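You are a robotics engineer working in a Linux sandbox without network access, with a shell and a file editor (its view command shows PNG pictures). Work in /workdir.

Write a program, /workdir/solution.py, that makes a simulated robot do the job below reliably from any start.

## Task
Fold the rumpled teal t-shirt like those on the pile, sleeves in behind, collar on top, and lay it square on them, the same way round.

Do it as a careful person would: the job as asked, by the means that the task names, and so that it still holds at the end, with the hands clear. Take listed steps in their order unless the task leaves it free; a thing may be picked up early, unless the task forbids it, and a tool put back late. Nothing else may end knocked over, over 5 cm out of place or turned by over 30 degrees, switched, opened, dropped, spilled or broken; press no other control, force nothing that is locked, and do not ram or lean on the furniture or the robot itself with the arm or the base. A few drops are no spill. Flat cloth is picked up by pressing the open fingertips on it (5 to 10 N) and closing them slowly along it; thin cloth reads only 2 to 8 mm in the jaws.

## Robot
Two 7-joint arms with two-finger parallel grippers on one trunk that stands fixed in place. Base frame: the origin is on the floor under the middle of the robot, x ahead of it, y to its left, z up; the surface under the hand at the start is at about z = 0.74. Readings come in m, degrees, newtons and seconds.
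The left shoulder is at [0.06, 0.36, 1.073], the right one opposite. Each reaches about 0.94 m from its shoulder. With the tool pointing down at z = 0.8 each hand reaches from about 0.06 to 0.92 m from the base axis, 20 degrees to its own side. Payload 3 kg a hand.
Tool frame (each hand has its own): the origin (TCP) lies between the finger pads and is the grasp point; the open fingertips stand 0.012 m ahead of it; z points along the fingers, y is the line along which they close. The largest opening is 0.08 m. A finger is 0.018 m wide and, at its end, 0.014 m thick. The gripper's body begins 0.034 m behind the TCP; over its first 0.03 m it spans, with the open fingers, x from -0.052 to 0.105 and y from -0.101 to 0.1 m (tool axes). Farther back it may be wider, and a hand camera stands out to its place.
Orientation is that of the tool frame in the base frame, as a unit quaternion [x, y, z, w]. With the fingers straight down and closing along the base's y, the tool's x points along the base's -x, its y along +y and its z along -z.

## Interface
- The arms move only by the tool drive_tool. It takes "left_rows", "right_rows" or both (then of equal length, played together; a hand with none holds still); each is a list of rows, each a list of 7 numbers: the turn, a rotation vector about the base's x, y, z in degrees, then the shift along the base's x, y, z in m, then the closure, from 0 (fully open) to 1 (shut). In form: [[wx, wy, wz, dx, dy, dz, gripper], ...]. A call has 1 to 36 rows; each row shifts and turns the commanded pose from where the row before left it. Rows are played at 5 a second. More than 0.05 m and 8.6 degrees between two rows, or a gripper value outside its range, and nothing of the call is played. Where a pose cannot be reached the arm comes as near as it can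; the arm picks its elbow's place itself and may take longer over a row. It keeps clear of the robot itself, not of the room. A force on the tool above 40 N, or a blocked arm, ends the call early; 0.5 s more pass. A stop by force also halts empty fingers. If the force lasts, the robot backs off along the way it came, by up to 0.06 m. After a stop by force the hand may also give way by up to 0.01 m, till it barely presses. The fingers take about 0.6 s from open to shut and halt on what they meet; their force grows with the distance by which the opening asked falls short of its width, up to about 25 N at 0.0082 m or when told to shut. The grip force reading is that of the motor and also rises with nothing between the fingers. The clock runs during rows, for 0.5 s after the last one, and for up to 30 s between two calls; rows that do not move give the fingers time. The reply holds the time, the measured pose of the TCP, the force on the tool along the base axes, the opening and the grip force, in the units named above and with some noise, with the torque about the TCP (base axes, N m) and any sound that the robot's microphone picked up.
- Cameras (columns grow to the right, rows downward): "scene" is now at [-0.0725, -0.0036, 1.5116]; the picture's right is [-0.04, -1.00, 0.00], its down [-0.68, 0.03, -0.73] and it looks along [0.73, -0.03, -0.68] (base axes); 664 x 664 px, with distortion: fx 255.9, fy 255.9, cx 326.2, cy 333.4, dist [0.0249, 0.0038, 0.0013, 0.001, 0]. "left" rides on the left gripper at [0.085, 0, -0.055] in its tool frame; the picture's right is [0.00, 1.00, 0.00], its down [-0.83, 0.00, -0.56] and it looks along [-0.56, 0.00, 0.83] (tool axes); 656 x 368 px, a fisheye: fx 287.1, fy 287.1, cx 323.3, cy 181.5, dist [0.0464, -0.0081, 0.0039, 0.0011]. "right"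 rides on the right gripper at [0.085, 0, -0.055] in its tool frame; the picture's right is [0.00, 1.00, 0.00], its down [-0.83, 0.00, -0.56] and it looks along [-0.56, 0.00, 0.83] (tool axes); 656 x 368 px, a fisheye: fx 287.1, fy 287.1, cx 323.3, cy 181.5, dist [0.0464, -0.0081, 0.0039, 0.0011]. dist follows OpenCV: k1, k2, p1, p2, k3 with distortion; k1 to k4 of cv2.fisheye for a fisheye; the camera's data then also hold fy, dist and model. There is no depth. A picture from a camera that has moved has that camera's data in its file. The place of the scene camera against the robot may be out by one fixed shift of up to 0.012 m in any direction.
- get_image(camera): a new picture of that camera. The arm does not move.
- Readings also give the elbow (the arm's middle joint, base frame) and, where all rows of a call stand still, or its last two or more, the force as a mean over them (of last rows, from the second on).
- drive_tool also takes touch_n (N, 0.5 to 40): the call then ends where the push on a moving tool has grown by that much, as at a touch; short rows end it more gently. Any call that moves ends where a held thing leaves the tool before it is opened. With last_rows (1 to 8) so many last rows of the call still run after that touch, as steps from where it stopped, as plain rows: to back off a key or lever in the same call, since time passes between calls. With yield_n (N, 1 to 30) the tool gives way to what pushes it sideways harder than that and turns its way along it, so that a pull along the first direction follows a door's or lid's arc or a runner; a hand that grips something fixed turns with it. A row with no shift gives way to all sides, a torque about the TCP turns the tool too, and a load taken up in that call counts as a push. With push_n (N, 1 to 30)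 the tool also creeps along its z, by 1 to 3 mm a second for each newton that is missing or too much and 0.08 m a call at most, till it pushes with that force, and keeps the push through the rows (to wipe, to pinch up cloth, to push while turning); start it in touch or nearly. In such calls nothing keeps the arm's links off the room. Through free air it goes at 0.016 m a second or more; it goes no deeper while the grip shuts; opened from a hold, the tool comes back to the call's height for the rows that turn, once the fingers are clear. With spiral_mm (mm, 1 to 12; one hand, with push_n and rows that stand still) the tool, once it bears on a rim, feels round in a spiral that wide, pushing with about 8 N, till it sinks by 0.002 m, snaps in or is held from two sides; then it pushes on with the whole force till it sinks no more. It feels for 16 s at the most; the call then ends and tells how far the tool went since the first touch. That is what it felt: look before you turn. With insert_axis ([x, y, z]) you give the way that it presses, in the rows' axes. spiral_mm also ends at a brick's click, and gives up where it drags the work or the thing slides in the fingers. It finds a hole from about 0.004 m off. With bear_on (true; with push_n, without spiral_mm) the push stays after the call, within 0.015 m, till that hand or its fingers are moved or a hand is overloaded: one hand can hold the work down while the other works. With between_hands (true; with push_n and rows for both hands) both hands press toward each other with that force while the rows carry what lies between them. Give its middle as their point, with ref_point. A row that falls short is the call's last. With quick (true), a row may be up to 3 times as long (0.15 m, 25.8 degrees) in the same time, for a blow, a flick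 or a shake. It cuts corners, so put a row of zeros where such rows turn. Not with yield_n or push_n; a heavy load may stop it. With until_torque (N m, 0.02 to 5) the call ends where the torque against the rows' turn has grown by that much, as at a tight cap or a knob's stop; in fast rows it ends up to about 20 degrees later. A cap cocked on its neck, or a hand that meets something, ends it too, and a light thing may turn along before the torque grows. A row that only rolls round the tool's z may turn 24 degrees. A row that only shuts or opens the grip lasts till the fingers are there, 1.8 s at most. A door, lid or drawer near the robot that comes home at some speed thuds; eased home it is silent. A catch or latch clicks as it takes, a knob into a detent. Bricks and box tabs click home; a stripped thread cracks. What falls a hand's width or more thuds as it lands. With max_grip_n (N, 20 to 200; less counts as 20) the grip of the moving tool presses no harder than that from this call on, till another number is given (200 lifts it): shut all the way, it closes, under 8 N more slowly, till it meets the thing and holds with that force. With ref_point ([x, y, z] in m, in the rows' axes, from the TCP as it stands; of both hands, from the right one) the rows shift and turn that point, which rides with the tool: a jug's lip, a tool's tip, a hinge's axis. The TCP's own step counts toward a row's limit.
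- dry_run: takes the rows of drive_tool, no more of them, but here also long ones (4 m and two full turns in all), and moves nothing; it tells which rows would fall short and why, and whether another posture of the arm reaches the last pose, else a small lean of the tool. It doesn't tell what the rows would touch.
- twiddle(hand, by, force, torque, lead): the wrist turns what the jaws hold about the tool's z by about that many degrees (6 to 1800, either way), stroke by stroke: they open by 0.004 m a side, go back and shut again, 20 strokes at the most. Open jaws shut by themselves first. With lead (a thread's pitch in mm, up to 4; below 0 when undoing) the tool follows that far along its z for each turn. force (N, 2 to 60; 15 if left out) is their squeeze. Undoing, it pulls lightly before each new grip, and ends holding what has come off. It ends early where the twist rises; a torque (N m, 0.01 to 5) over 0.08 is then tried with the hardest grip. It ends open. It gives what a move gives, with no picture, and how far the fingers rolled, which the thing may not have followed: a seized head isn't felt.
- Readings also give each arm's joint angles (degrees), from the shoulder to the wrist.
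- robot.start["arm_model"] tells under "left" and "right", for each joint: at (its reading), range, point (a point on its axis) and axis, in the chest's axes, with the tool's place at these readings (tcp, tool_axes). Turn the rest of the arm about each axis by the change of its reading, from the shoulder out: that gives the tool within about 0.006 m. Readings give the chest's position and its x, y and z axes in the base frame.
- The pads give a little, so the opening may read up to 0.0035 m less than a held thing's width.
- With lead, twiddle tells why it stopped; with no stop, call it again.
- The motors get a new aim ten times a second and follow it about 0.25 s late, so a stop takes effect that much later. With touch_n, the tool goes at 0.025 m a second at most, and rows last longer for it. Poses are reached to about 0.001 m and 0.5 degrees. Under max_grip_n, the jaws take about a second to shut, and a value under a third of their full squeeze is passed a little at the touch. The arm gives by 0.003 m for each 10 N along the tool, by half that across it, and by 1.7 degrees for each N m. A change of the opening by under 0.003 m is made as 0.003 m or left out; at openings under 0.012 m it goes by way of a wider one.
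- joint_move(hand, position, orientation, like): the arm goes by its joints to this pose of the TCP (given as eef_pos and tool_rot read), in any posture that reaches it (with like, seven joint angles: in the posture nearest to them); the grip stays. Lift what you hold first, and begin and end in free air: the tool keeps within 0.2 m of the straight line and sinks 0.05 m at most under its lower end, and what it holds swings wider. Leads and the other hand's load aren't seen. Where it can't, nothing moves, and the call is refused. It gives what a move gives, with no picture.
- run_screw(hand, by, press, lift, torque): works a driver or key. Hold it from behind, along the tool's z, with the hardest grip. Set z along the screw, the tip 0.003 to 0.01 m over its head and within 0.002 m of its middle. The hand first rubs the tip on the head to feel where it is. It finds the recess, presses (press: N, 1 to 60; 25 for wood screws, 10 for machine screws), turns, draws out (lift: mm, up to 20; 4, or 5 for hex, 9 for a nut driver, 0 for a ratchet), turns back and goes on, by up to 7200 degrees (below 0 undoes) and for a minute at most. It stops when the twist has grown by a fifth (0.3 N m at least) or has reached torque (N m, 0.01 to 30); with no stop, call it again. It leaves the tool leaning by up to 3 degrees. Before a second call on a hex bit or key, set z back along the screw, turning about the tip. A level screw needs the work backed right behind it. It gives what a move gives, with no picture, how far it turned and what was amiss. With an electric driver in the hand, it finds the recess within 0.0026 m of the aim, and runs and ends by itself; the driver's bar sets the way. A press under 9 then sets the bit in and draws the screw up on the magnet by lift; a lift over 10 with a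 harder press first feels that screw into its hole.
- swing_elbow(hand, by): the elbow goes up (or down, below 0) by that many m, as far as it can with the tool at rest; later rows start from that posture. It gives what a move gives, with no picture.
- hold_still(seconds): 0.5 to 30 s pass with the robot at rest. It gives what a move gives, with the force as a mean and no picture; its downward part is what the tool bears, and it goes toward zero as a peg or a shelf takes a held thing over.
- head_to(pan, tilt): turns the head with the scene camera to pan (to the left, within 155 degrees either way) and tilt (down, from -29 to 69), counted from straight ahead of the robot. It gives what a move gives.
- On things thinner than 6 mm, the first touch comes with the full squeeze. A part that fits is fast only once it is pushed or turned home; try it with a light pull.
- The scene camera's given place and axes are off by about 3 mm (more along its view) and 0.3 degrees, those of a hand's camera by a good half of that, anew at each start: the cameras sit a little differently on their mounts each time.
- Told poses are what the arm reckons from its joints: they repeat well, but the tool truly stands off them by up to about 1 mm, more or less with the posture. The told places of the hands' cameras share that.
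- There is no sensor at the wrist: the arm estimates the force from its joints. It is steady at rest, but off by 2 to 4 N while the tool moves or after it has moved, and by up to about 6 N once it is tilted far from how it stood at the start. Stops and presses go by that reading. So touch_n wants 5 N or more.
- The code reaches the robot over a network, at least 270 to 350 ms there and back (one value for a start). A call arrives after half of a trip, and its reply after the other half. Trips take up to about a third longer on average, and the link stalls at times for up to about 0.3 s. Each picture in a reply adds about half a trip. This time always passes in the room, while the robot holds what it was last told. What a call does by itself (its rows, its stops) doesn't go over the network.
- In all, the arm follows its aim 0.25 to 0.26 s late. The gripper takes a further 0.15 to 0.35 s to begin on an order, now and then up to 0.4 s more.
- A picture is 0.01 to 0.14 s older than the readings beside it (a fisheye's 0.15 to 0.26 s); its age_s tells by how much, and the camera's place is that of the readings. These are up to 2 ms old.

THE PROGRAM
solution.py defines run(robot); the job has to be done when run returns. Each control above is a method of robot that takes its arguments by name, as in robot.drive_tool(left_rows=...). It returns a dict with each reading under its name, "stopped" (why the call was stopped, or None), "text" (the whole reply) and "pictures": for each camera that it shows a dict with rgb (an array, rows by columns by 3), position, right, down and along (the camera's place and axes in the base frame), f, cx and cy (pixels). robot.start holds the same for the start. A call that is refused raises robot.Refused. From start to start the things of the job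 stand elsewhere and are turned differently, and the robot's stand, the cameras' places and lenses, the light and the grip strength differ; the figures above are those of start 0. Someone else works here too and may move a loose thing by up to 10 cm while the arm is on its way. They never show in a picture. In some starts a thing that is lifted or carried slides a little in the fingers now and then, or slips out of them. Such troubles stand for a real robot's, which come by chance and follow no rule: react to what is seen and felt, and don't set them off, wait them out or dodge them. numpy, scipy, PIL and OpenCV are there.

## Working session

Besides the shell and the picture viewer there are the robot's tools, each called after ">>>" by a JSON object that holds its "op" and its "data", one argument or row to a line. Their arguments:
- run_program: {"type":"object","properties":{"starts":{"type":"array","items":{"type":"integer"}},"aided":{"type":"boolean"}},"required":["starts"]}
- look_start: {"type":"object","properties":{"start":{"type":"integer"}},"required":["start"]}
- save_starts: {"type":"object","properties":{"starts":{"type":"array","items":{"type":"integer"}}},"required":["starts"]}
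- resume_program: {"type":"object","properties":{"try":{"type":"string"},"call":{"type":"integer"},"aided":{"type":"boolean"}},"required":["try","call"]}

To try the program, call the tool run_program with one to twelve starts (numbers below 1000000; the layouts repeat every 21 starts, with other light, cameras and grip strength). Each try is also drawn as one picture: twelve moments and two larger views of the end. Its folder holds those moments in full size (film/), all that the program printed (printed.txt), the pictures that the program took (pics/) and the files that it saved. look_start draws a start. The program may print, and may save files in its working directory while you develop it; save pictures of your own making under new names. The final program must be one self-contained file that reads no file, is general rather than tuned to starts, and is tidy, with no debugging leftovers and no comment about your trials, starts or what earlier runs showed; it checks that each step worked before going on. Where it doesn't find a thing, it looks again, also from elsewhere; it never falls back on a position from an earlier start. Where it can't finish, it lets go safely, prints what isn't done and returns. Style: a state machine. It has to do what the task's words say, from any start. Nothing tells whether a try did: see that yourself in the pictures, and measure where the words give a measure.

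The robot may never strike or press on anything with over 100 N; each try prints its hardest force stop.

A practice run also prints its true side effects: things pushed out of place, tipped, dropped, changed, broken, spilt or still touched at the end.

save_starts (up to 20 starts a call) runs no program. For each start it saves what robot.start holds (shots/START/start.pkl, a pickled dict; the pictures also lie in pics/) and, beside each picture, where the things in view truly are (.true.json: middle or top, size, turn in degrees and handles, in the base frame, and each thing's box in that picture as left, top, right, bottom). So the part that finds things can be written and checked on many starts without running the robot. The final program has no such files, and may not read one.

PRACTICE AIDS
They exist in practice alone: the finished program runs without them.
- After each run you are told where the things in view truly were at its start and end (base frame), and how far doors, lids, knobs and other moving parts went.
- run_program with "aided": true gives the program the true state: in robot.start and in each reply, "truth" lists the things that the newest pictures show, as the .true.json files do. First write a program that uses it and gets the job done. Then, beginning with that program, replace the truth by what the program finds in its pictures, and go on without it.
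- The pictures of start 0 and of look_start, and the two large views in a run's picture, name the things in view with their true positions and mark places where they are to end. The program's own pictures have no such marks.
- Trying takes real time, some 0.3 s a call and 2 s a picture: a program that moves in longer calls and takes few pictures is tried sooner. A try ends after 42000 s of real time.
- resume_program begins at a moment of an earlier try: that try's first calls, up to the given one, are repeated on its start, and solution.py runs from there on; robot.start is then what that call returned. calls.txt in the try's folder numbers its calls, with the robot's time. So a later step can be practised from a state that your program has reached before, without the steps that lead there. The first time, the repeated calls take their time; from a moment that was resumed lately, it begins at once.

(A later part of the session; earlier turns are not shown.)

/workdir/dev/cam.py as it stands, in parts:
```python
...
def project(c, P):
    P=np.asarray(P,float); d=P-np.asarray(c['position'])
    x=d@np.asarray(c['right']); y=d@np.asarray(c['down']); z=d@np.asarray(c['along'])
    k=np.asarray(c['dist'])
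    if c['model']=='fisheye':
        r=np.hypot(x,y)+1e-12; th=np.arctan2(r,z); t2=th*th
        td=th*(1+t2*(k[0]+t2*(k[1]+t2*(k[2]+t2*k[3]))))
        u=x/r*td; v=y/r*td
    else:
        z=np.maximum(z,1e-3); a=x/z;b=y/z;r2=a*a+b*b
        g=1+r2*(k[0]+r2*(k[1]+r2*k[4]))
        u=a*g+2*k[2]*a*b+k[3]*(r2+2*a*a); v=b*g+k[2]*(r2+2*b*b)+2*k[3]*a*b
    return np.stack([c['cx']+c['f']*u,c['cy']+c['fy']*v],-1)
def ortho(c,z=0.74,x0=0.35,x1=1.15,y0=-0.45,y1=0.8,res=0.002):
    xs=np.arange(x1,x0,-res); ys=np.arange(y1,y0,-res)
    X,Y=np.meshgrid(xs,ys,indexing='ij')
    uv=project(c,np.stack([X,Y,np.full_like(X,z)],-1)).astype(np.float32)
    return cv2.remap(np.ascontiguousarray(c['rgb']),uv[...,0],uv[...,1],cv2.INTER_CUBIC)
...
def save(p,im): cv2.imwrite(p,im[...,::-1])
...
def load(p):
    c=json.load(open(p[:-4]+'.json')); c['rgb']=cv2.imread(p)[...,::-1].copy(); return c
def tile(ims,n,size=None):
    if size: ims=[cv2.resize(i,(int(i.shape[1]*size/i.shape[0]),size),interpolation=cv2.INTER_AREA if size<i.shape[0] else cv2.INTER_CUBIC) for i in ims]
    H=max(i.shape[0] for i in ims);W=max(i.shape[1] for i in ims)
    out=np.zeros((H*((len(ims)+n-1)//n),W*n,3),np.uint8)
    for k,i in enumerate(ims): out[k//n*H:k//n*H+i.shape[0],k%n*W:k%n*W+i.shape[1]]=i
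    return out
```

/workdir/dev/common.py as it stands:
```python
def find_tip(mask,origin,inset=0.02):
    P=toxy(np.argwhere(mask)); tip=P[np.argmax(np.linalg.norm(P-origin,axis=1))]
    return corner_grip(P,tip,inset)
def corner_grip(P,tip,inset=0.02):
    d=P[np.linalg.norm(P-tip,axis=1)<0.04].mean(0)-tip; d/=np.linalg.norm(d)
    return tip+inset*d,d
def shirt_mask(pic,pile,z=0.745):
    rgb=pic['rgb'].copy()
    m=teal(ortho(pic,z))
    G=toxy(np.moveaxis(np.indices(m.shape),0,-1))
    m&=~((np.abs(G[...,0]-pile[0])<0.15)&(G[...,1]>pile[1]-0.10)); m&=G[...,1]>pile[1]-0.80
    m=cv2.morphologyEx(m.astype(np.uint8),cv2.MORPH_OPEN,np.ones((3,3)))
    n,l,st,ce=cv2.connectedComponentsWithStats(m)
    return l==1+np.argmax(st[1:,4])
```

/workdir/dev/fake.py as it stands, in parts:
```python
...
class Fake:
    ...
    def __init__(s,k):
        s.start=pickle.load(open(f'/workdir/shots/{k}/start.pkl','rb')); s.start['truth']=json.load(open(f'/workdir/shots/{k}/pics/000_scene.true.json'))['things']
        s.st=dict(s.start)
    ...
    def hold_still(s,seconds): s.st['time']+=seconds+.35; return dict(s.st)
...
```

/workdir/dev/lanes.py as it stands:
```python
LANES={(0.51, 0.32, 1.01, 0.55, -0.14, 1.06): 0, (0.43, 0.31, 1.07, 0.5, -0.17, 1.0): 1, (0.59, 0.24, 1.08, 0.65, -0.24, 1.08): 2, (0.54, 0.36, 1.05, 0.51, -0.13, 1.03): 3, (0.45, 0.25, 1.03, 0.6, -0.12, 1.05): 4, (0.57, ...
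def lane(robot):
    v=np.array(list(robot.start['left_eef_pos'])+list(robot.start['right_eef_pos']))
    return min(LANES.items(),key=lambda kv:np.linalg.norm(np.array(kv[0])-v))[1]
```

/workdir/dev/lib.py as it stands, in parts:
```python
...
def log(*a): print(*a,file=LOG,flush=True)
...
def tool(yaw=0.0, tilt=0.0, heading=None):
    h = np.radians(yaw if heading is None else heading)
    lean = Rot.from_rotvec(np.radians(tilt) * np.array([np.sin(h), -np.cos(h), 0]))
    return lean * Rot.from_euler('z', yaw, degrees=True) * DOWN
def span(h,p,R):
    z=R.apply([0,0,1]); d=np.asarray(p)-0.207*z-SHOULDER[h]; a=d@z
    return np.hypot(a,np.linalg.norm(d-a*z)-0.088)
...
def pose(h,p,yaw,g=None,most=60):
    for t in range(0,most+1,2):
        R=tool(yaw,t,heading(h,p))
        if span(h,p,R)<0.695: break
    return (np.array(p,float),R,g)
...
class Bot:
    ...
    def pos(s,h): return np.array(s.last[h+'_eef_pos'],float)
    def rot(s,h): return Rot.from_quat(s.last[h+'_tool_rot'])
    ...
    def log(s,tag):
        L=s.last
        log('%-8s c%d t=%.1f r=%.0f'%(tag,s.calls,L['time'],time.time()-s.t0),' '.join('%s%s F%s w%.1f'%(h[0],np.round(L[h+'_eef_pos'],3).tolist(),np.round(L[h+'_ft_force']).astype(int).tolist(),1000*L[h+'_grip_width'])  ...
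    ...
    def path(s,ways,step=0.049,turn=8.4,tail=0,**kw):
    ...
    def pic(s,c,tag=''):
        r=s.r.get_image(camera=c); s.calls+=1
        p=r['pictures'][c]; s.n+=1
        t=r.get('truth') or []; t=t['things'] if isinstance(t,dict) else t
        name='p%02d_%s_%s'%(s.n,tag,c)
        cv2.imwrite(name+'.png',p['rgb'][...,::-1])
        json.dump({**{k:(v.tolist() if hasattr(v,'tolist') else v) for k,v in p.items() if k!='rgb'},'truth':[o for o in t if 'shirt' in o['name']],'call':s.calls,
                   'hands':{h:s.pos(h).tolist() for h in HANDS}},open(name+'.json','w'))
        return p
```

View /workdir/dev/o.png

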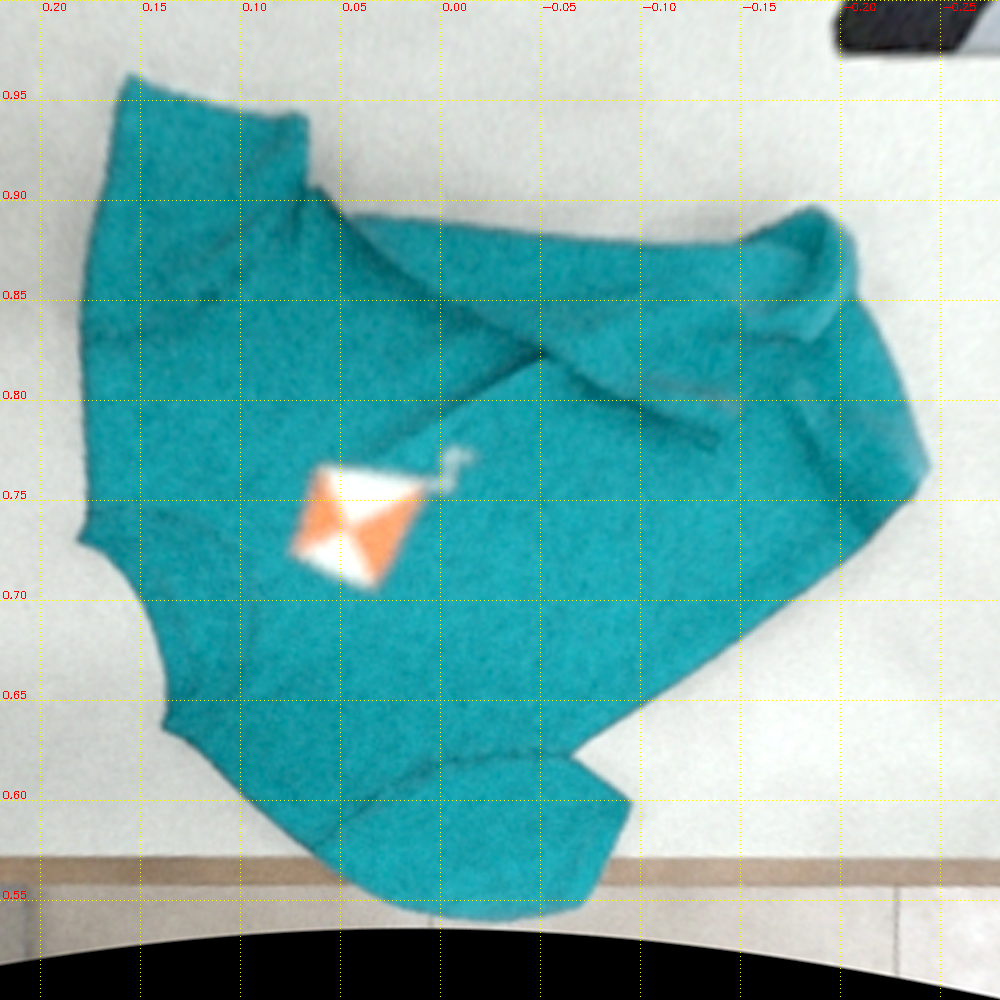

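```bash
cd /workdir/dev
cat > e5.py <<'E'
def run(robot):
    import re
    b=Bot(robot); k=lane(robot)
    xc=(0.615,0.665,0.70)[k//4]; y=(-0.15,-0.05,0.08,0.19)[k%4]
    b.path({'left':[pose('left',[0.68,0.2,0.95],-60,0)],'right':[pose('right',[0.55,-0.2,0.95],50,0)]})
    def dry(P):
        r=robot.dry_run(**{h+'_rows':[list(map(float,[*(P[h][1]*b.rot(h).inv()).as_rotvec(degrees=True),*(np.array(P[h][0])-b.pos(h)),0.7]))] for h in P})
        t=r['text']
        if 'every row' in t: return 'ok'
        return ('A' if 'other arm' in t else 'S' if 'stretched' in t else 'J')+str(int(1000*max([0]+[float(x.rstrip('.')) for x in re.findall(r'short by ([\d.]+)',t)])))
    N=[(0,18),(30,18),(60,18),(90,18),(90,0),(180,-35),(135,-30)]
    log('xc',xc,'y',y); log('far \\ near',*['%9s'%str(n).replace(' ','') for n in N])
    for yaw in (-180,-150,-120,-90,-60,-30,0):
        for t in (-18,0,18):
            F=([xc+0.075,y,0.76],tool(yaw,t))
            if span('left',*F)>0.712: continue
            log('%10s'%str((yaw,t)).replace(' ',''),*['%9s'%dry({'left':F,'right':([xc-0.075,y,0.76],tool(*n))}) for n in N])
    log(b.last['time'],robot.hold_still(seconds=0.5)['time'])
E
cat lib.py vis.py lanes.py common.py e5.py > ../solution.py
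```

```text
(no output)
```

>>> {"op": "run_program", "data": {
  "starts": [0,1,2,3,4,5,6,7,8,9,10,11],
  "aided": true
}}

```text
start 0: the program ran to its end; ended at 18 s after 37 calls; force stops 0; side effects: none; picture: runs/007_start0/film.png
truly, at the start (base frame, m): teal school t-shirt middle [0.711, 0.084, 0.766], its own corners (two of the hem, then the upper outer ends) [[0.727, 0.074, 0.741], [0.704, 0.137, 0.741], [0.689, 0.176, 0.745], [0.763, 0.0, 0.741]], the middle of its top edge [0.731, 0.197, 0.741], 24% lying open; suede brush middle [0.583, -0.375, 0.76], turned 0.0 degrees; folded school t-shirt middle [0.801, 0.487, 0.771], turned -89.0 degrees; folded school t-shirt middle [0.799, 0.49, 0.75], turned -91.0 degrees; dubbin pot middle [0.533, -0.47, 0.762], turned -80.0 degrees
truly, at the end (base frame, m): teal school t-shirt middle [0.711, 0.084, 0.766], its own corners (two of the hem, then the upper outer ends) [[0.727, 0.074, 0.741], [0.704, 0.137, 0.741], [0.689, 0.176, 0.745], [0.763, 0.0, 0.741]], the middle of its top edge [0.731, 0.197, 0.741], 24% lying open; suede brush middle [0.583, -0.375, 0.76], turned 0.0 degrees; dubbin pot middle [0.533, -0.47, 0.762], turned -80.0 degrees; bootlace box middle [0.633, -0.47, 0.755], turned -5.0 degrees; folded school t-shirt middle [0.801, 0.487, 0.771], turned -89.0 degrees; folded school t-shirt middle [0.799, 0.49, 0.75], turned -91.0 degrees; label feeder middle [0.794, -0.44, 0.777], turned -90.0 degrees

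start 1: the program ran to its end; ended at 45 s after 121 calls; force stops 0; side effects: none; picture: runs/007_start1/film.png
truly, at the start (base frame, m): teal school t-shirt middle [0.69, 0.098, 0.766], its own corners (two of the hem, then the upper outer ends) [[0.703, 0.085, 0.741], [0.696, 0.151, 0.741], [0.691, 0.193, 0.745], [0.72, 0.004, 0.741]], the middle of its top edge [0.737, 0.203, 0.741], 24% lying open; suede brush middle [0.533, -0.325, 0.76], turned 0.0 degrees; dubbin pot middle [0.483, -0.42, 0.762], turned -80.0 degrees; bootlace box middle [0.583, -0.42, 0.755], turned -5.0 degrees; label feeder middle [0.744, -0.39, 0.777], turned -90.0 degrees
truly, at the end (base frame, m): teal school t-shirt middle [0.69, 0.098, 0.766], its own corners (two of the hem, then the upper outer ends) [[0.703, 0.085, 0.741], [0.696, 0.151, 0.741], [0.691, 0.193, 0.745], [0.72, 0.004, 0.741]], the middle of its top edge [0.737, 0.203, 0.741], 24% lying open; suede brush middle [0.533, -0.325, 0.76], turned 0.0 degrees; bootlace box middle [0.583, -0.42, 0.755], turned -5.0 degrees; dubbin pot middle [0.483, -0.42, 0.762], turned -80.0 degrees; label feeder middle [0.744, -0.39, 0.777], turned -90.0 degrees; folded school t-shirt middle [0.751, 0.537, 0.771], turned -89.0 degrees; folded school t-shirt middle [0.749, 0.54, 0.75], turned -91.0 degrees; small brown carton left wall middle [0.573, -0.595, 0.748], turned to 2.0 degrees (shut 90.0, open 0.0); small brown carton left bottom flap middle [0.49, -0.595, 0.748], turned to 0.0 degrees (shut 90.0, open 0.0)
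truly, parts that move: small brown carton left wall turns from 90 (shut) to 0 (open) degrees: 2 at the start, 2 to 2 on the way, 2 at the end; small brown carton left bottom flap turns from 90 (shut) to 0 (open) degrees: 0 at the start, 0 to 0 on the way, 0 at the end

start 2: the program ran to its end; ended at 55 s after 149 calls; force stops 0; side effects: none; picture: runs/007_start2/film.png
truly, at the start (base frame, m): teal school t-shirt middle [0.709, -0.014, 0.766], its own corners (two of the hem, then the upper outer ends) [[0.724, -0.025, 0.741], [0.707, 0.04, 0.741], [0.695, 0.08, 0.745], [0.753, -0.102, 0.741]], the middle of its top edge [0.739, 0.097, 0.741], 24% lying open; suede brush middle [0.533, -0.425, 0.76], turned 0.0 degrees; folded school t-shirt middle [0.751, 0.437, 0.771], turned -89.0 degrees; label feeder middle [0.744, -0.49, 0.777], turned -90.0 degrees; folded school t-shirt middle [0.749, 0.44, 0.75], turned -91.0 degrees; bootlace box middle [0.583, -0.52, 0.755], turned -5.0 degrees
truly, at the end (base frame, m): teal school t-shirt middle [0.709, -0.014, 0.766], its own corners (two of the hem, then the upper outer ends) [[0.724, -0.025, 0.741], [0.707, 0.04, 0.741], [0.695, 0.08, 0.745], [0.753, -0.102, 0.741]], the middle of its top edge [0.739, 0.097, 0.741], 24% lying open; suede brush middle [0.533, -0.425, 0.76], turned 0.0 degrees; folded school t-shirt middle [0.751, 0.437, 0.771], turned -89.0 degrees; folded school t-shirt middle [0.749, 0.44, 0.75], turned -91.0 degrees; bootlace box middle [0.583, -0.52, 0.755], turned -5.0 degrees; dubbin pot middle [0.483, -0.52, 0.762], turned -80.0 degrees; label feeder middle [0.744, -0.49, 0.777], turned -90.0 degrees

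start 3: the program ran to its end; ended at 63 s after 149 calls; force stops 0; side effects: none; picture: runs/007_start3/film.png
truly, at the start (base frame, m): teal school t-shirt middle [0.695, 0.164, 0.766], its own corners (two of the hem, then the upper outer ends) [[0.714, 0.165, 0.741], [0.66, 0.204, 0.741], [0.625, 0.228, 0.745], [0.785, 0.124, 0.741]], the middle of its top edge [0.648, 0.269, 0.741], 24% lying open; suede brush middle [0.533, -0.325, 0.76], turned 0.0 degrees; dubbin pot middle [0.483, -0.42, 0.762], turned -80.0 degrees; folded school t-shirt middle [0.751, 0.537, 0.771], turned -89.0 degrees; bootlace box middle [0.583, -0.42, 0.755], turned -5.0 degrees; folded school t-shirt middle [0.749, 0.54, 0.75], turned -91.0 degrees; label feeder middle [0.744, -0.39, 0.777], turned -90.0 degrees
truly, at the end (base frame, m): teal school t-shirt middle [0.695, 0.164, 0.766], its own corners (two of the hem, then the upper outer ends) [[0.714, 0.165, 0.741], [0.66, 0.204, 0.741], [0.625, 0.228, 0.745], [0.785, 0.124, 0.741]], the middle of its top edge [0.648, 0.269, 0.741], 24% lying open; suede brush middle [0.533, -0.325, 0.76], turned 0.0 degrees; bootlace box middle [0.583, -0.42, 0.755], turned -5.0 degrees; dubbin pot middle [0.483, -0.42, 0.762], turned -80.0 degrees; label feeder middle [0.744, -0.39, 0.777], turned -90.0 degrees; folded school t-shirt middle [0.751, 0.537, 0.771], turned -89.0 degrees; folded school t-shirt middle [0.749, 0.54, 0.75], turned -91.0 degrees; small brown carton left wall middle [0.573, -0.595, 0.748], turned to 2.0 degrees (shut 90.0, open 0.0); small brown carton left bottom flap middle [0.49, -0.595, 0.748], turned to 0.0 degrees (shut 90.0, open 0.0)
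truly, parts that move: small brown carton left wall turns from 90 (shut) to 0 (open) degrees: 2 at the start, 2 to 2 on the way, 2 at the end; small brown carton left bottom flap turns from 90 (shut) to 0 (open) degrees: 0 at the start, 0 to 0 on the way, 0 at the end

start 4: the program ran to its end; ended at 4 s after 2 calls; force stops 0; side effects: none; picture: runs/007_start4/film.png
truly, at the start (base frame, m): teal school t-shirt middle [0.669, 0.072, 0.766], its own corners (two of the hem, then the upper outer ends) [[0.683, 0.059, 0.741], [0.675, 0.125, 0.741], [0.669, 0.167, 0.745], [0.701, -0.021, 0.741]], the middle of its top edge [0.714, 0.178, 0.741], 24% lying open; suede brush middle [0.533, -0.325, 0.76], turned 0.0 degrees; label feeder middle [0.744, -0.39, 0.777], turned -90.0 degrees; bootlace box middle [0.583, -0.42, 0.755], turned -5.0 degrees; dubbin pot middle [0.483, -0.42, 0.762], turned -80.0 degrees
truly, at the end (base frame, m): teal school t-shirt middle [0.669, 0.072, 0.766], its own corners (two of the hem, then the upper outer ends) [[0.683, 0.059, 0.741], [0.675, 0.125, 0.741], [0.669, 0.167, 0.745], [0.701, -0.021, 0.741]], the middle of its top edge [0.714, 0.178, 0.741], 24% lying open; suede brush middle [0.533, -0.325, 0.76], turned 0.0 degrees; bootlace box middle [0.583, -0.42, 0.755], turned -5.0 degrees; dubbin pot middle [0.483, -0.42, 0.762], turned -80.0 degrees; label feeder middle [0.744, -0.39, 0.777], turned -90.0 degrees; folded school t-shirt middle [0.751, 0.537, 0.771], turned -89.0 degrees; folded school t-shirt middle [0.749, 0.54, 0.75], turned -91.0 degrees; small brown carton left wall middle [0.573, -0.595, 0.748], turned to 2.0 degrees (shut 90.0, open 0.0); small brown carton left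 bottom flap middle [0.49, -0.595, 0.748], turned to 0.0 degrees (shut 90.0, open 0.0)
truly, parts that move: small brown carton left wall turns from 90 (shut) to 0 (open) degrees: 2 at the start, 2 to 2 on the way, 2 at the end; small brown carton left bottom flap turns from 90 (shut) to 0 (open) degrees: 0 at the start, 0 to 0 on the way, 0 at the end

start 5: the program ran to its end; ended at 19 s after 44 calls; force stops 0; side effects: none; picture: runs/007_start5/film.png
truly, at the start (base frame, m): teal school t-shirt middle [0.658, 0.116, 0.766], its own corners (two of the hem, then the upper outer ends) [[0.676, 0.11, 0.741], [0.64, 0.166, 0.741], [0.616, 0.201, 0.745], [0.727, 0.045, 0.741]], the middle of its top edge [0.653, 0.231, 0.741], 24% lying open; folded school t-shirt middle [0.751, 0.487, 0.771], turned -89.0 degrees; suede brush middle [0.533, -0.375, 0.76], turned 0.0 degrees; folded school t-shirt middle [0.749, 0.49, 0.75], turned -91.0 degrees; dubbin pot middle [0.483, -0.47, 0.762], turned -80.0 degrees; bootlace box middle [0.583, -0.47, 0.755], turned -5.0 degrees; label feeder middle [0.744, -0.44, 0.777], turned -90.0 degrees
truly, at the end (base frame, m): teal school t-shirt middle [0.658, 0.116, 0.766], its own corners (two of the hem, then the upper outer ends) [[0.676, 0.11, 0.741], [0.64, 0.166, 0.741], [0.616, 0.201, 0.745], [0.727, 0.045, 0.741]], the middle of its top edge [0.653, 0.231, 0.741], 24% lying open; suede brush middle [0.533, -0.375, 0.76], turned 0.0 degrees; bootlace box middle [0.583, -0.47, 0.755], turned -5.0 degrees; dubbin pot middle [0.483, -0.47, 0.762], turned -80.0 degrees; folded school t-shirt middle [0.751, 0.487, 0.771], turned -89.0 degrees; label feeder middle [0.744, -0.44, 0.777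], turned -90.0 degrees; folded school t-shirt middle [0.749, 0.49, 0.75], turned -91.0 degrees

start 6: the program ran to its end; ended at 44 s after 128 calls; force stops 0; side effects: none; picture: runs/007_start6/film.png
truly, at the start (base frame, m): teal school t-shirt middle [0.727, 0.164, 0.766], its own corners (two of the hem, then the upper outer ends) [[0.744, 0.157, 0.741], [0.714, 0.216, 0.741], [0.695, 0.254, 0.745], [0.788, 0.087, 0.741]], the middle of its top edge [0.734, 0.279, 0.741], 24% lying open; suede brush middle [0.583, -0.325, 0.76], turned 0.0 degrees; label feeder middle [0.794, -0.39, 0.777], turned -90.0 degrees; bootlace box middle [0.633, -0.42, 0.755], turned -5.0 degrees; folded school t-shirt middle [0.801, 0.537, 0.771], turned -89.0 degrees; dubbin pot middle [0.533, -0.42, 0.762], turned -80.0 degrees
truly, at the end (base frame, m): teal school t-shirt middle [0.727, 0.164, 0.766], its own corners (two of the hem, then the upper outer ends) [[0.744, 0.157, 0.741], [0.714, 0.216, 0.741], [0.695, 0.254, 0.745], [0.788, 0.087, 0.741]], the middle of its top edge [0.734, 0.279, 0.741], 24% lying open; suede brush middle [0.583, -0.325, 0.76], turned 0.0 degrees; dubbin pot middle [0.533, -0.42, 0.762], turned -80.0 degrees; bootlace box middle [0.633, -0.42, 0.755], turned -5.0 degrees; label feeder middle [0.794, -0.39, 0.777], turned -90.0 degrees; folded school t-shirt middle [0.801, 0.537, 0.771], turned -89.0 degrees; folded school t-shirt middle [0.799, 0.54, 0.75], turned -91.0 degrees; small brown carton left bottom flap middle [0.541, -0.595, 0.748], turned to 0.0 degrees (shut 90.0, open 0.0); small brown carton left wall middle [0.623, -0.595, 0.748], turned to 2.0 degrees (shut 90.0, open 0.0)
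truly, parts that move: small brown carton left bottom flap turns from 90 (shut) to 0 (open) degrees: 0 at the start, 0 to 0 on the way, 0 at the end; small brown carton left wall turns from 90 (shut) to 0 (open) degrees: 2 at the start, 2 to 2 on the way, 2 at the end

start 7: the program ran to its end; ended at 48 s after 149 calls; force stops 0; side effects: none; picture: runs/007_start7/film.png
truly, at the start (base frame, m): teal school t-shirt middle [0.712, -0.005, 0.766], its own corners (two of the hem, then the upper outer ends) [[0.73, -0.011, 0.741], [0.693, 0.045, 0.741], [0.669, 0.08, 0.745], [0.782, -0.075, 0.741]], the middle of its top edge [0.705, 0.11, 0.741], 24% lying open; suede brush middle [0.583, -0.425, 0.76], turned 0.0 degrees; folded school t-shirt middle [0.801, 0.437, 0.771], turned -89.0 degrees; dubbin pot middle [0.533, -0.52, 0.762], turned -80.0 degrees; bootlace box middle [0.633, -0.52, 0.755], turned -5.0 degrees; folded school t-shirt middle [0.799, 0.44, 0.75], turned -91.0 degrees; label feeder middle [0.794, -0.49, 0.777], turned -90.0 degrees
truly, at the end (base frame, m): teal school t-shirt middle [0.712, -0.005, 0.766], its own corners (two of the hem, then the upper outer ends) [[0.73, -0.011, 0.741], [0.693, 0.045, 0.741], [0.669, 0.08, 0.745], [0.782, -0.075, 0.741]], the middle of its top edge [0.705, 0.11, 0.741], 24% lying open; suede brush middle [0.583, -0.425, 0.76], turned 0.0 degrees; folded school t-shirt middle [0.801, 0.437, 0.771], turned -89.0 degrees; folded school t-shirt middle [0.799, 0.44, 0.75], turned -91.0 degrees; dubbin pot middle [0.533, -0.52, 0.762], turned -80.0 degrees; bootlace box middle [0.633, -0.52, 0.755], turned -5.0 degrees; label feeder middle [0.794, -0.49, 0.777], turned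 -90.0 degrees

start 8: the program ran to its end; ended at 4 s after 2 calls; force stops 0; side effects: none; picture: runs/007_start8/film.png
truly, at the start (base frame, m): teal school t-shirt middle [0.687, -0.037, 0.766], its own corners (two of the hem, then the upper outer ends) [[0.703, -0.047, 0.741], [0.679, 0.016, 0.741], [0.663, 0.055, 0.745], [0.74, -0.12, 0.741]], the middle of its top edge [0.704, 0.076, 0.741], 24% lying open; suede brush middle [0.533, -0.425, 0.76], turned 0.0 degrees; folded school t-shirt middle [0.751, 0.437, 0.771], turned -89.0 degrees; folded school t-shirt middle [0.749, 0.44, 0.75], turned -91.0 degrees; bootlace box middle [0.583, -0.52, 0.755], turned -5.0 degrees; dubbin pot middle [0.483, -0.52, 0.762], turned -80.0 degrees; label feeder middle [0.744, -0.49, 0.777], turned -90.0 degrees
truly, at the end (base frame, m): teal school t-shirt middle [0.687, -0.037, 0.766], its own corners (two of the hem, then the upper outer ends) [[0.703, -0.047, 0.741], [0.679, 0.016, 0.741], [0.663, 0.055, 0.745], [0.74, -0.12, 0.741]], the middle of its top edge [0.704, 0.076, 0.741], 24% lying open; suede brush middle [0.533, -0.425, 0.76], turned 0.0 degrees; folded school t-shirt middle [0.751, 0.437, 0.771], turned -89.0 degrees; folded school t-shirt middle [0.749, 0.44, 0.75], turned -91.0 degrees; bootlace box middle [0.583, -0.52, 0.755], turned -5.0 degrees; dubbin pot middle [0.483, -0.52, 0.762], turned -80.0 degrees; label feeder middle [0.744, -0.49, 0.777], turned -90.0 degrees

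start 9: the program ran to its end; ended at 15 s after 30 calls; force stops 0; side effects: none; picture: runs/007_start9/film.png
truly, at the start (base frame, m): teal school t-shirt middle [0.655, 0.017, 0.766], its own corners (two of the hem, then the upper outer ends) [[0.673, 0.013, 0.741], [0.631, 0.065, 0.741], [0.604, 0.097, 0.745], [0.731, -0.046, 0.741]], the middle of its top edge [0.637, 0.131, 0.741], 24% lying open; folded school t-shirt middle [0.751, 0.437, 0.771], turned -89.0 degrees; suede brush middle [0.533, -0.425, 0.76], turned 0.0 degrees; folded school t-shirt middle [0.749, 0.44, 0.75], turned -91.0 degrees; dubbin pot middle [0.483, -0.52, 0.762], turned -80.0 degrees; bootlace box middle [0.583, -0.52, 0.755], turned -5.0 degrees
truly, at the end (base frame, m): teal school t-shirt middle [0.655, 0.017, 0.766], its own corners (two of the hem, then the upper outer ends) [[0.673, 0.013, 0.741], [0.631, 0.065, 0.741], [0.604, 0.097, 0.745], [0.731, -0.046, 0.741]], the middle of its top edge [0.637, 0.131, 0.741], 24% lying open; suede brush middle [0.533, -0.425, 0.76], turned 0.0 degrees; folded school t-shirt middle [0.751, 0.437, 0.771], turned -89.0 degrees; folded school t-shirt middle [0.749, 0.44, 0.75], turned -91.0 degrees; bootlace box middle [0.583, -0.52, 0.755], turned -5.0 degrees; dubbin pot middle [0.483, -0.52, 0.762], turned -80.0 degrees; label feeder middle [0.744, -0.49, 0.777], turned -90.0 degrees

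start 10: the program ran to its end; ended at 37 s after 107 calls; force stops 0; side effects: none; picture: runs/007_start10/film.png
truly, at the start (base frame, m): teal school t-shirt middle [0.711, -0.034, 0.766], its own corners (two of the hem, then the upper outer ends) [[0.726, -0.045, 0.741], [0.711, 0.02, 0.741], [0.7, 0.061, 0.745], [0.753, -0.123, 0.741]], the middle of its top edge [0.744, 0.076, 0.741], 24% lying open; suede brush middle [0.583, -0.425, 0.76], turned 0.0 degrees; label feeder middle [0.794, -0.49, 0.777], turned -90.0 degrees; bootlace box middle [0.633, -0.52, 0.755], turned -5.0 degrees; dubbin pot middle [0.533, -0.52, 0.762], turned -80.0 degrees
truly, at the end (base frame, m): teal school t-shirt middle [0.711, -0.034, 0.766], its own corners (two of the hem, then the upper outer ends) [[0.726, -0.045, 0.741], [0.711, 0.02, 0.741], [0.7, 0.061, 0.745], [0.753, -0.123, 0.741]], the middle of its top edge [0.744, 0.076, 0.741], 24% lying open; suede brush middle [0.583, -0.425, 0.76], turned 0.0 degrees; folded school t-shirt middle [0.801, 0.437, 0.771], turned -89.0 degrees; folded school t-shirt middle [0.799, 0.44, 0.75], turned -91.0 degrees; dubbin pot middle [0.533, -0.52, 0.762], turned -80.0 degrees; bootlace box middle [0.633, -0.52, 0.755], turned -5.0 degrees; label feeder middle [0.794, -0.49, 0.777], turned -90.0 degrees

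start 11: the program ran to its end; ended at 41 s after 128 calls; force stops 0; side effects: none; picture: runs/007_start11/film.png
truly, at the start (base frame, m): teal school t-shirt middle [0.703, 0.033, 0.766], its own corners (two of the hem, then the upper outer ends) [[0.718, 0.022, 0.741], [0.703, 0.087, 0.741], [0.693, 0.128, 0.745], [0.744, -0.057, 0.741]], the middle of its top edge [0.737, 0.143, 0.741], 24% lying open; suede brush middle [0.583, -0.425, 0.76], turned 0.0 degrees; label feeder middle [0.794, -0.49, 0.777], turned -90.0 degrees; bootlace box middle [0.633, -0.52, 0.755], turned -5.0 degrees; dubbin pot middle [0.533, -0.52, 0.762], turned -80.0 degrees
truly, at the end (base frame, m): teal school t-shirt middle [0.703, 0.033, 0.766], its own corners (two of the hem, then the upper outer ends) [[0.718, 0.022, 0.741], [0.703, 0.087, 0.741], [0.693, 0.128, 0.745], [0.744, -0.057, 0.741]], the middle of its top edge [0.737, 0.143, 0.741], 24% lying open; suede brush middle [0.583, -0.425, 0.76], turned 0.0 degrees; folded school t-shirt middle [0.801, 0.437, 0.771], turned -89.0 degrees; folded school t-shirt middle [0.799, 0.44, 0.75], turned -91.0 degrees; dubbin pot middle [0.533, -0.52, 0.762], turned -80.0 degrees; bootlace box middle [0.633, -0.52, 0.755], turned -5.0 degrees; label feeder middle [0.794, -0.49, 0.777], turned -90.0 degrees
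```

```bash
cd /workdir/runs; for k in 1 3 5 6 7 9 11; do cat 007_start$k/log.txt | sed 's/  */ /g'; done
```

```text
xc 0.615 y -0.05
far \ near (0,18) (30,18) (60,18) (90,18) (90,0) (180,-35) (135,-30)
(-180,-18) ok ok ok A12 A36 A58 ok
 (-180,0) ok ok ok ok A38 ok ok
(-150,-18) A49 ok A20 A20 ok A69 A106
 (-150,0) ok ok ok ok A48 ok ok
 (-150,18) ok ok ok ok ok ok ok
(-120,-18) A59 A49 A49 A31 A70 ok A106
 (-120,0) ok ok ok ok A35 ok ok
 (-120,18) ok ok ok ok ok ok ok
 (-90,-18) A41 A29 A43 ok A80 A11 A96
 (-90,0) ok ok ok ok A35 ok ok
 (-90,18) ok ok ok ok ok ok ok
 (-60,0) ok ok ok ok A35 ok ok
 (-60,18) ok ok ok ok ok A41 ok
 (-30,0) ok ok ok ok A35 ok ok
 (-30,18) A22 ok ok ok A22 A29 A49
 (0,0) ok ok ok ok A35 ok A39
 (0,18) A21 ok ok A20 A31 A49 A68
2.4 44.8
xc 0.615 y 0.19
far \ near (0,18) (30,18) (60,18) (90,18) (90,0) (180,-35) (135,-30)
(-180,-18) A57 A29 A10 A29 A66 A101 A143
 (-180,0) ok ok ok A12 A83 ok A124
 (-180,18) ok ok ok ok A19 ok ok
(-150,-18) A89 A69 ok A49 A107 A107 A165
 (-150,0) ok ok ok A21 A79 ok A118
 (-150,18) ok ok ok ok ok ok ok
(-120,-18) A96 A95 A62 A62 A110 A92 A169
 (-120,0) ok ok ok A14 A96 ok A118
 (-120,18) ok ok ok ok A21 ok ok
 (-90,-18) A62 A62 A62 A62 A145 A146 A158
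 (-90,0) ok ok ok A14 A95 ok A118
 (-90,18) ok ok ok ok A48 ok A40
 (-60,-18) ok ok ok A47 A110 ok ok
 (-60,0) ok ok ok A14 A96 ok A118
 (-60,18) ok ok ok ok A48 ok A96
 (-30,-18) ok ok ok ok A96 ok ok
 (-30,0) A11 ok ok A14 A96 ok A118
 (-30,18) A71 A23 ok ok A47 A146 A118
 (0,-18) ok ok ok ok A20 ok ok
 (0,0) A11 ok ok A14 A95 ok A118
 (0,18) A62 A14 A24 A14 A68 A81 A134
2.6 62.9
xc 0.665 y -0.05
far \ near (0,18) (30,18) (60,18) (90,18) (90,0) (180,-35) (135,-30)
(-180,-18) A36 ok A14 ok ok A70 A100
(-150,-18) ok A50 ok ok A77 A79 ok
 (-90,18) ok ok ok ok A23 ok A15
 (-60,18) ok ok ok ok A23 ok A50
 (-30,18) A23 ok ok ok A24 A47 A69
 (0,18) A31 A21 ok A19 ok A60 A79
2.4 18.7
xc 0.665 y 0.08
far \ near (0,18) (30,18) (60,18) (90,18) (90,0) (180,-35) (135,-30)
(-180,-18) A36 ok ok A10 ok A79 A114
 (-180,0) ok ok ok A12 A61 ok A87
(-150,-18) ok A43 ok ok A74 A57 ok
 (-150,0) ok ok ok A12 A53 ok ok
 (-150,18) ok ok ok ok A21 ok ok
(-120,-18) A76 A65 A65 ok ok A79 ok
 (-120,0) ok ok ok ok ok ok ok
 (-120,18) ok ok ok ok A23 ok ok
 (-90,-18) ok ok ok ok A123 ok ok
 (-90,0) ok ok ok ok A75 ok ok
 (-90,18) ok ok ok ok A26 ok ok
 (-60,-18) A26 ok A26 A38 A87 ok A115
 (-60,0) ok ok ok ok A75 ok ok
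 (-60,18) ok ok ok ok A26 ok ok
 (-30,0) ok ok ok ok A75 ok ok
 (-30,18) A26 ok ok ok A26 A6 A93
 (0,0) ok ok ok A23 A65 ok A103
 (0,18) A33 A23 ok ok ok ok ok
2.7 43.8
xc 0.665 y 0.19
far \ near (0,18) (30,18) (60,18) (90,18) (90,0) (180,-35) (135,-30)
(-180,-18) ok A47 A29 A28 A76 A101 A154
 (-180,0) A31 ok A12 A22 A93 ok A133
 (-180,18) ok ok ok ok A39 ok ok
(-150,-18) A109 A78 A68 A69 A109 ok A167
 (-150,0) A21 ok A21 A21 A89 ok A147
 (-150,18) ok ok ok ok A27 ok ok
(-120,-18) A145 A97 A94 A95 A145 A154 A178
 (-120,0) A48 A14 A14 A49 A97 ok A136
 (-120,18) ok ok ok ok A49 ok ok
 (-90,-18) A97 A62 A97 A97 A145 A146 A178
 (-90,0) A48 A14 A14 A49 A97 ok A136
 (-90,18) ok ok ok ok A49 ok A79
 (-60,-18) A14 ok A14 A62 A110 ok A157
 (-60,0) A48 A24 A14 A47 A97 ok A135
 (-60,18) ok ok ok ok A49 ok A119
 (-30,-18) ok ok ok A23 A97 ok A79
 (-30,0) A45 A14 A14 A49 A97 ok A136
 (-30,18) A48 A14 A14 ok A71 A146 A135
 (0,-18) ok ok ok ok A68 ok ok
 (0,0) A48 A14 A14 A49 A97 ok A136
 (0,18) A62 A44 A14 A14 A73 A108 A136
2.3 47.6
xc 0.7 y -0.05
far \ near (0,18) (30,18) (60,18) (90,18) (90,0) (180,-35) (135,-30)
(-180,-18) ok A36 A16 A16 A59 A81 ok
 (-60,18) A23 ok ok ok A25 ok ok
 (-30,18) A25 A24 ok ok A37 A62 A81
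 (0,18) ok A22 A21 A21 ok A72 ok
2.5 14.4
xc 0.7 y 0.19
far \ near (0,18) (30,18) (60,18) (90,18) (90,0) (180,-35) (135,-30)
(-180,-18) A87 A50 ok A39 A97 ok A164
 (-180,0) A42 A21 A22 ok A105 ok A145
(-150,-18) A110 A90 A80 A61 A120 ok A189
 (-150,0) A31 A30 A21 A31 A110 ok A148
 (-150,18) ok ok ok ok A39 ok ok
(-120,-18) A112 A98 A98 A98 A147 A132 A200
 (-120,0) A49 A14 A14 A49 A98 ok A138
 (-120,18) ok ok ok ok A49 ok ok
 (-90,-18) A98 A98 A96 A98 A147 A157 A179
 (-90,0) A49 A14 A49 A49 A98 ok A138
 (-90,18) ok ok ok ok A70 ok A95
 (-60,-18) A63 A49 A49 A122 A147 ok A160
 (-60,0) A47 A14 A49 A49 A98 ok A160
 (-60,18) A49 A25 ok ok A74 ok A120
 (-30,0) A49 A14 A49 A49 A98 ok A160
 (-30,18) A63 A49 A14 A14 A70 A157 A138
 (0,0) A49 A14 A49 A47 A98 ok A159
 (0,18) A63 A73 A49 A44 A96 A102 A160
2.5 40.7
```

```bash
cd /workdir/dev
cat > v1.py <<'E'
from cam import *
import pickle
ims=[]
for k in [0,3,5,6,9,19]:
    s=pickle.load(open(f'/workdir/shots/{k}/start.pkl','rb')); c=s['pictures']['left']
    T=[t for t in json.load(open(f'/workdir/shots/{k}/pics/000_left.true.json'))['things'] if 'folded' in t['name']]
    if not T: continue
    T=max(T,key=lambda t:t['centre'][2]); x,y=T['centre'][:2]; r=0.0007
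    if k==0: print(T)
    im=ortho(c,0.78,x-0.15,x+0.15,y-0.15,y+0.15,r).copy()
    im=np.clip((im/255.)**0.8*290,0,255).astype(np.uint8)
    cv2.rectangle(im,(int((0.15-0.0945)/r),int((0.15-0.1145)/r)),(int((0.15+0.0945)/r),int((0.15+0.1145)/r)),(255,0,0),1)
    cv2.putText(im,str(np.round(np.array(c['position'])-[x,y,0.78],2)),(5,15),0,0.5,(255,0,0),1)
    ims.append(im)
save('o.png',tile(ims,3))
E
python3 v1.py
```

```text
{'name': 'folded school t-shirt', 'centre': [0.801, 0.487, 0.771], 'size': [0.189, 0.229, 0.021], 'yaw': -89.0, 'tilt': 0, 'foot_top_z': [0.761, 0.782], 'box': [362, 213, 484, 304]}
```

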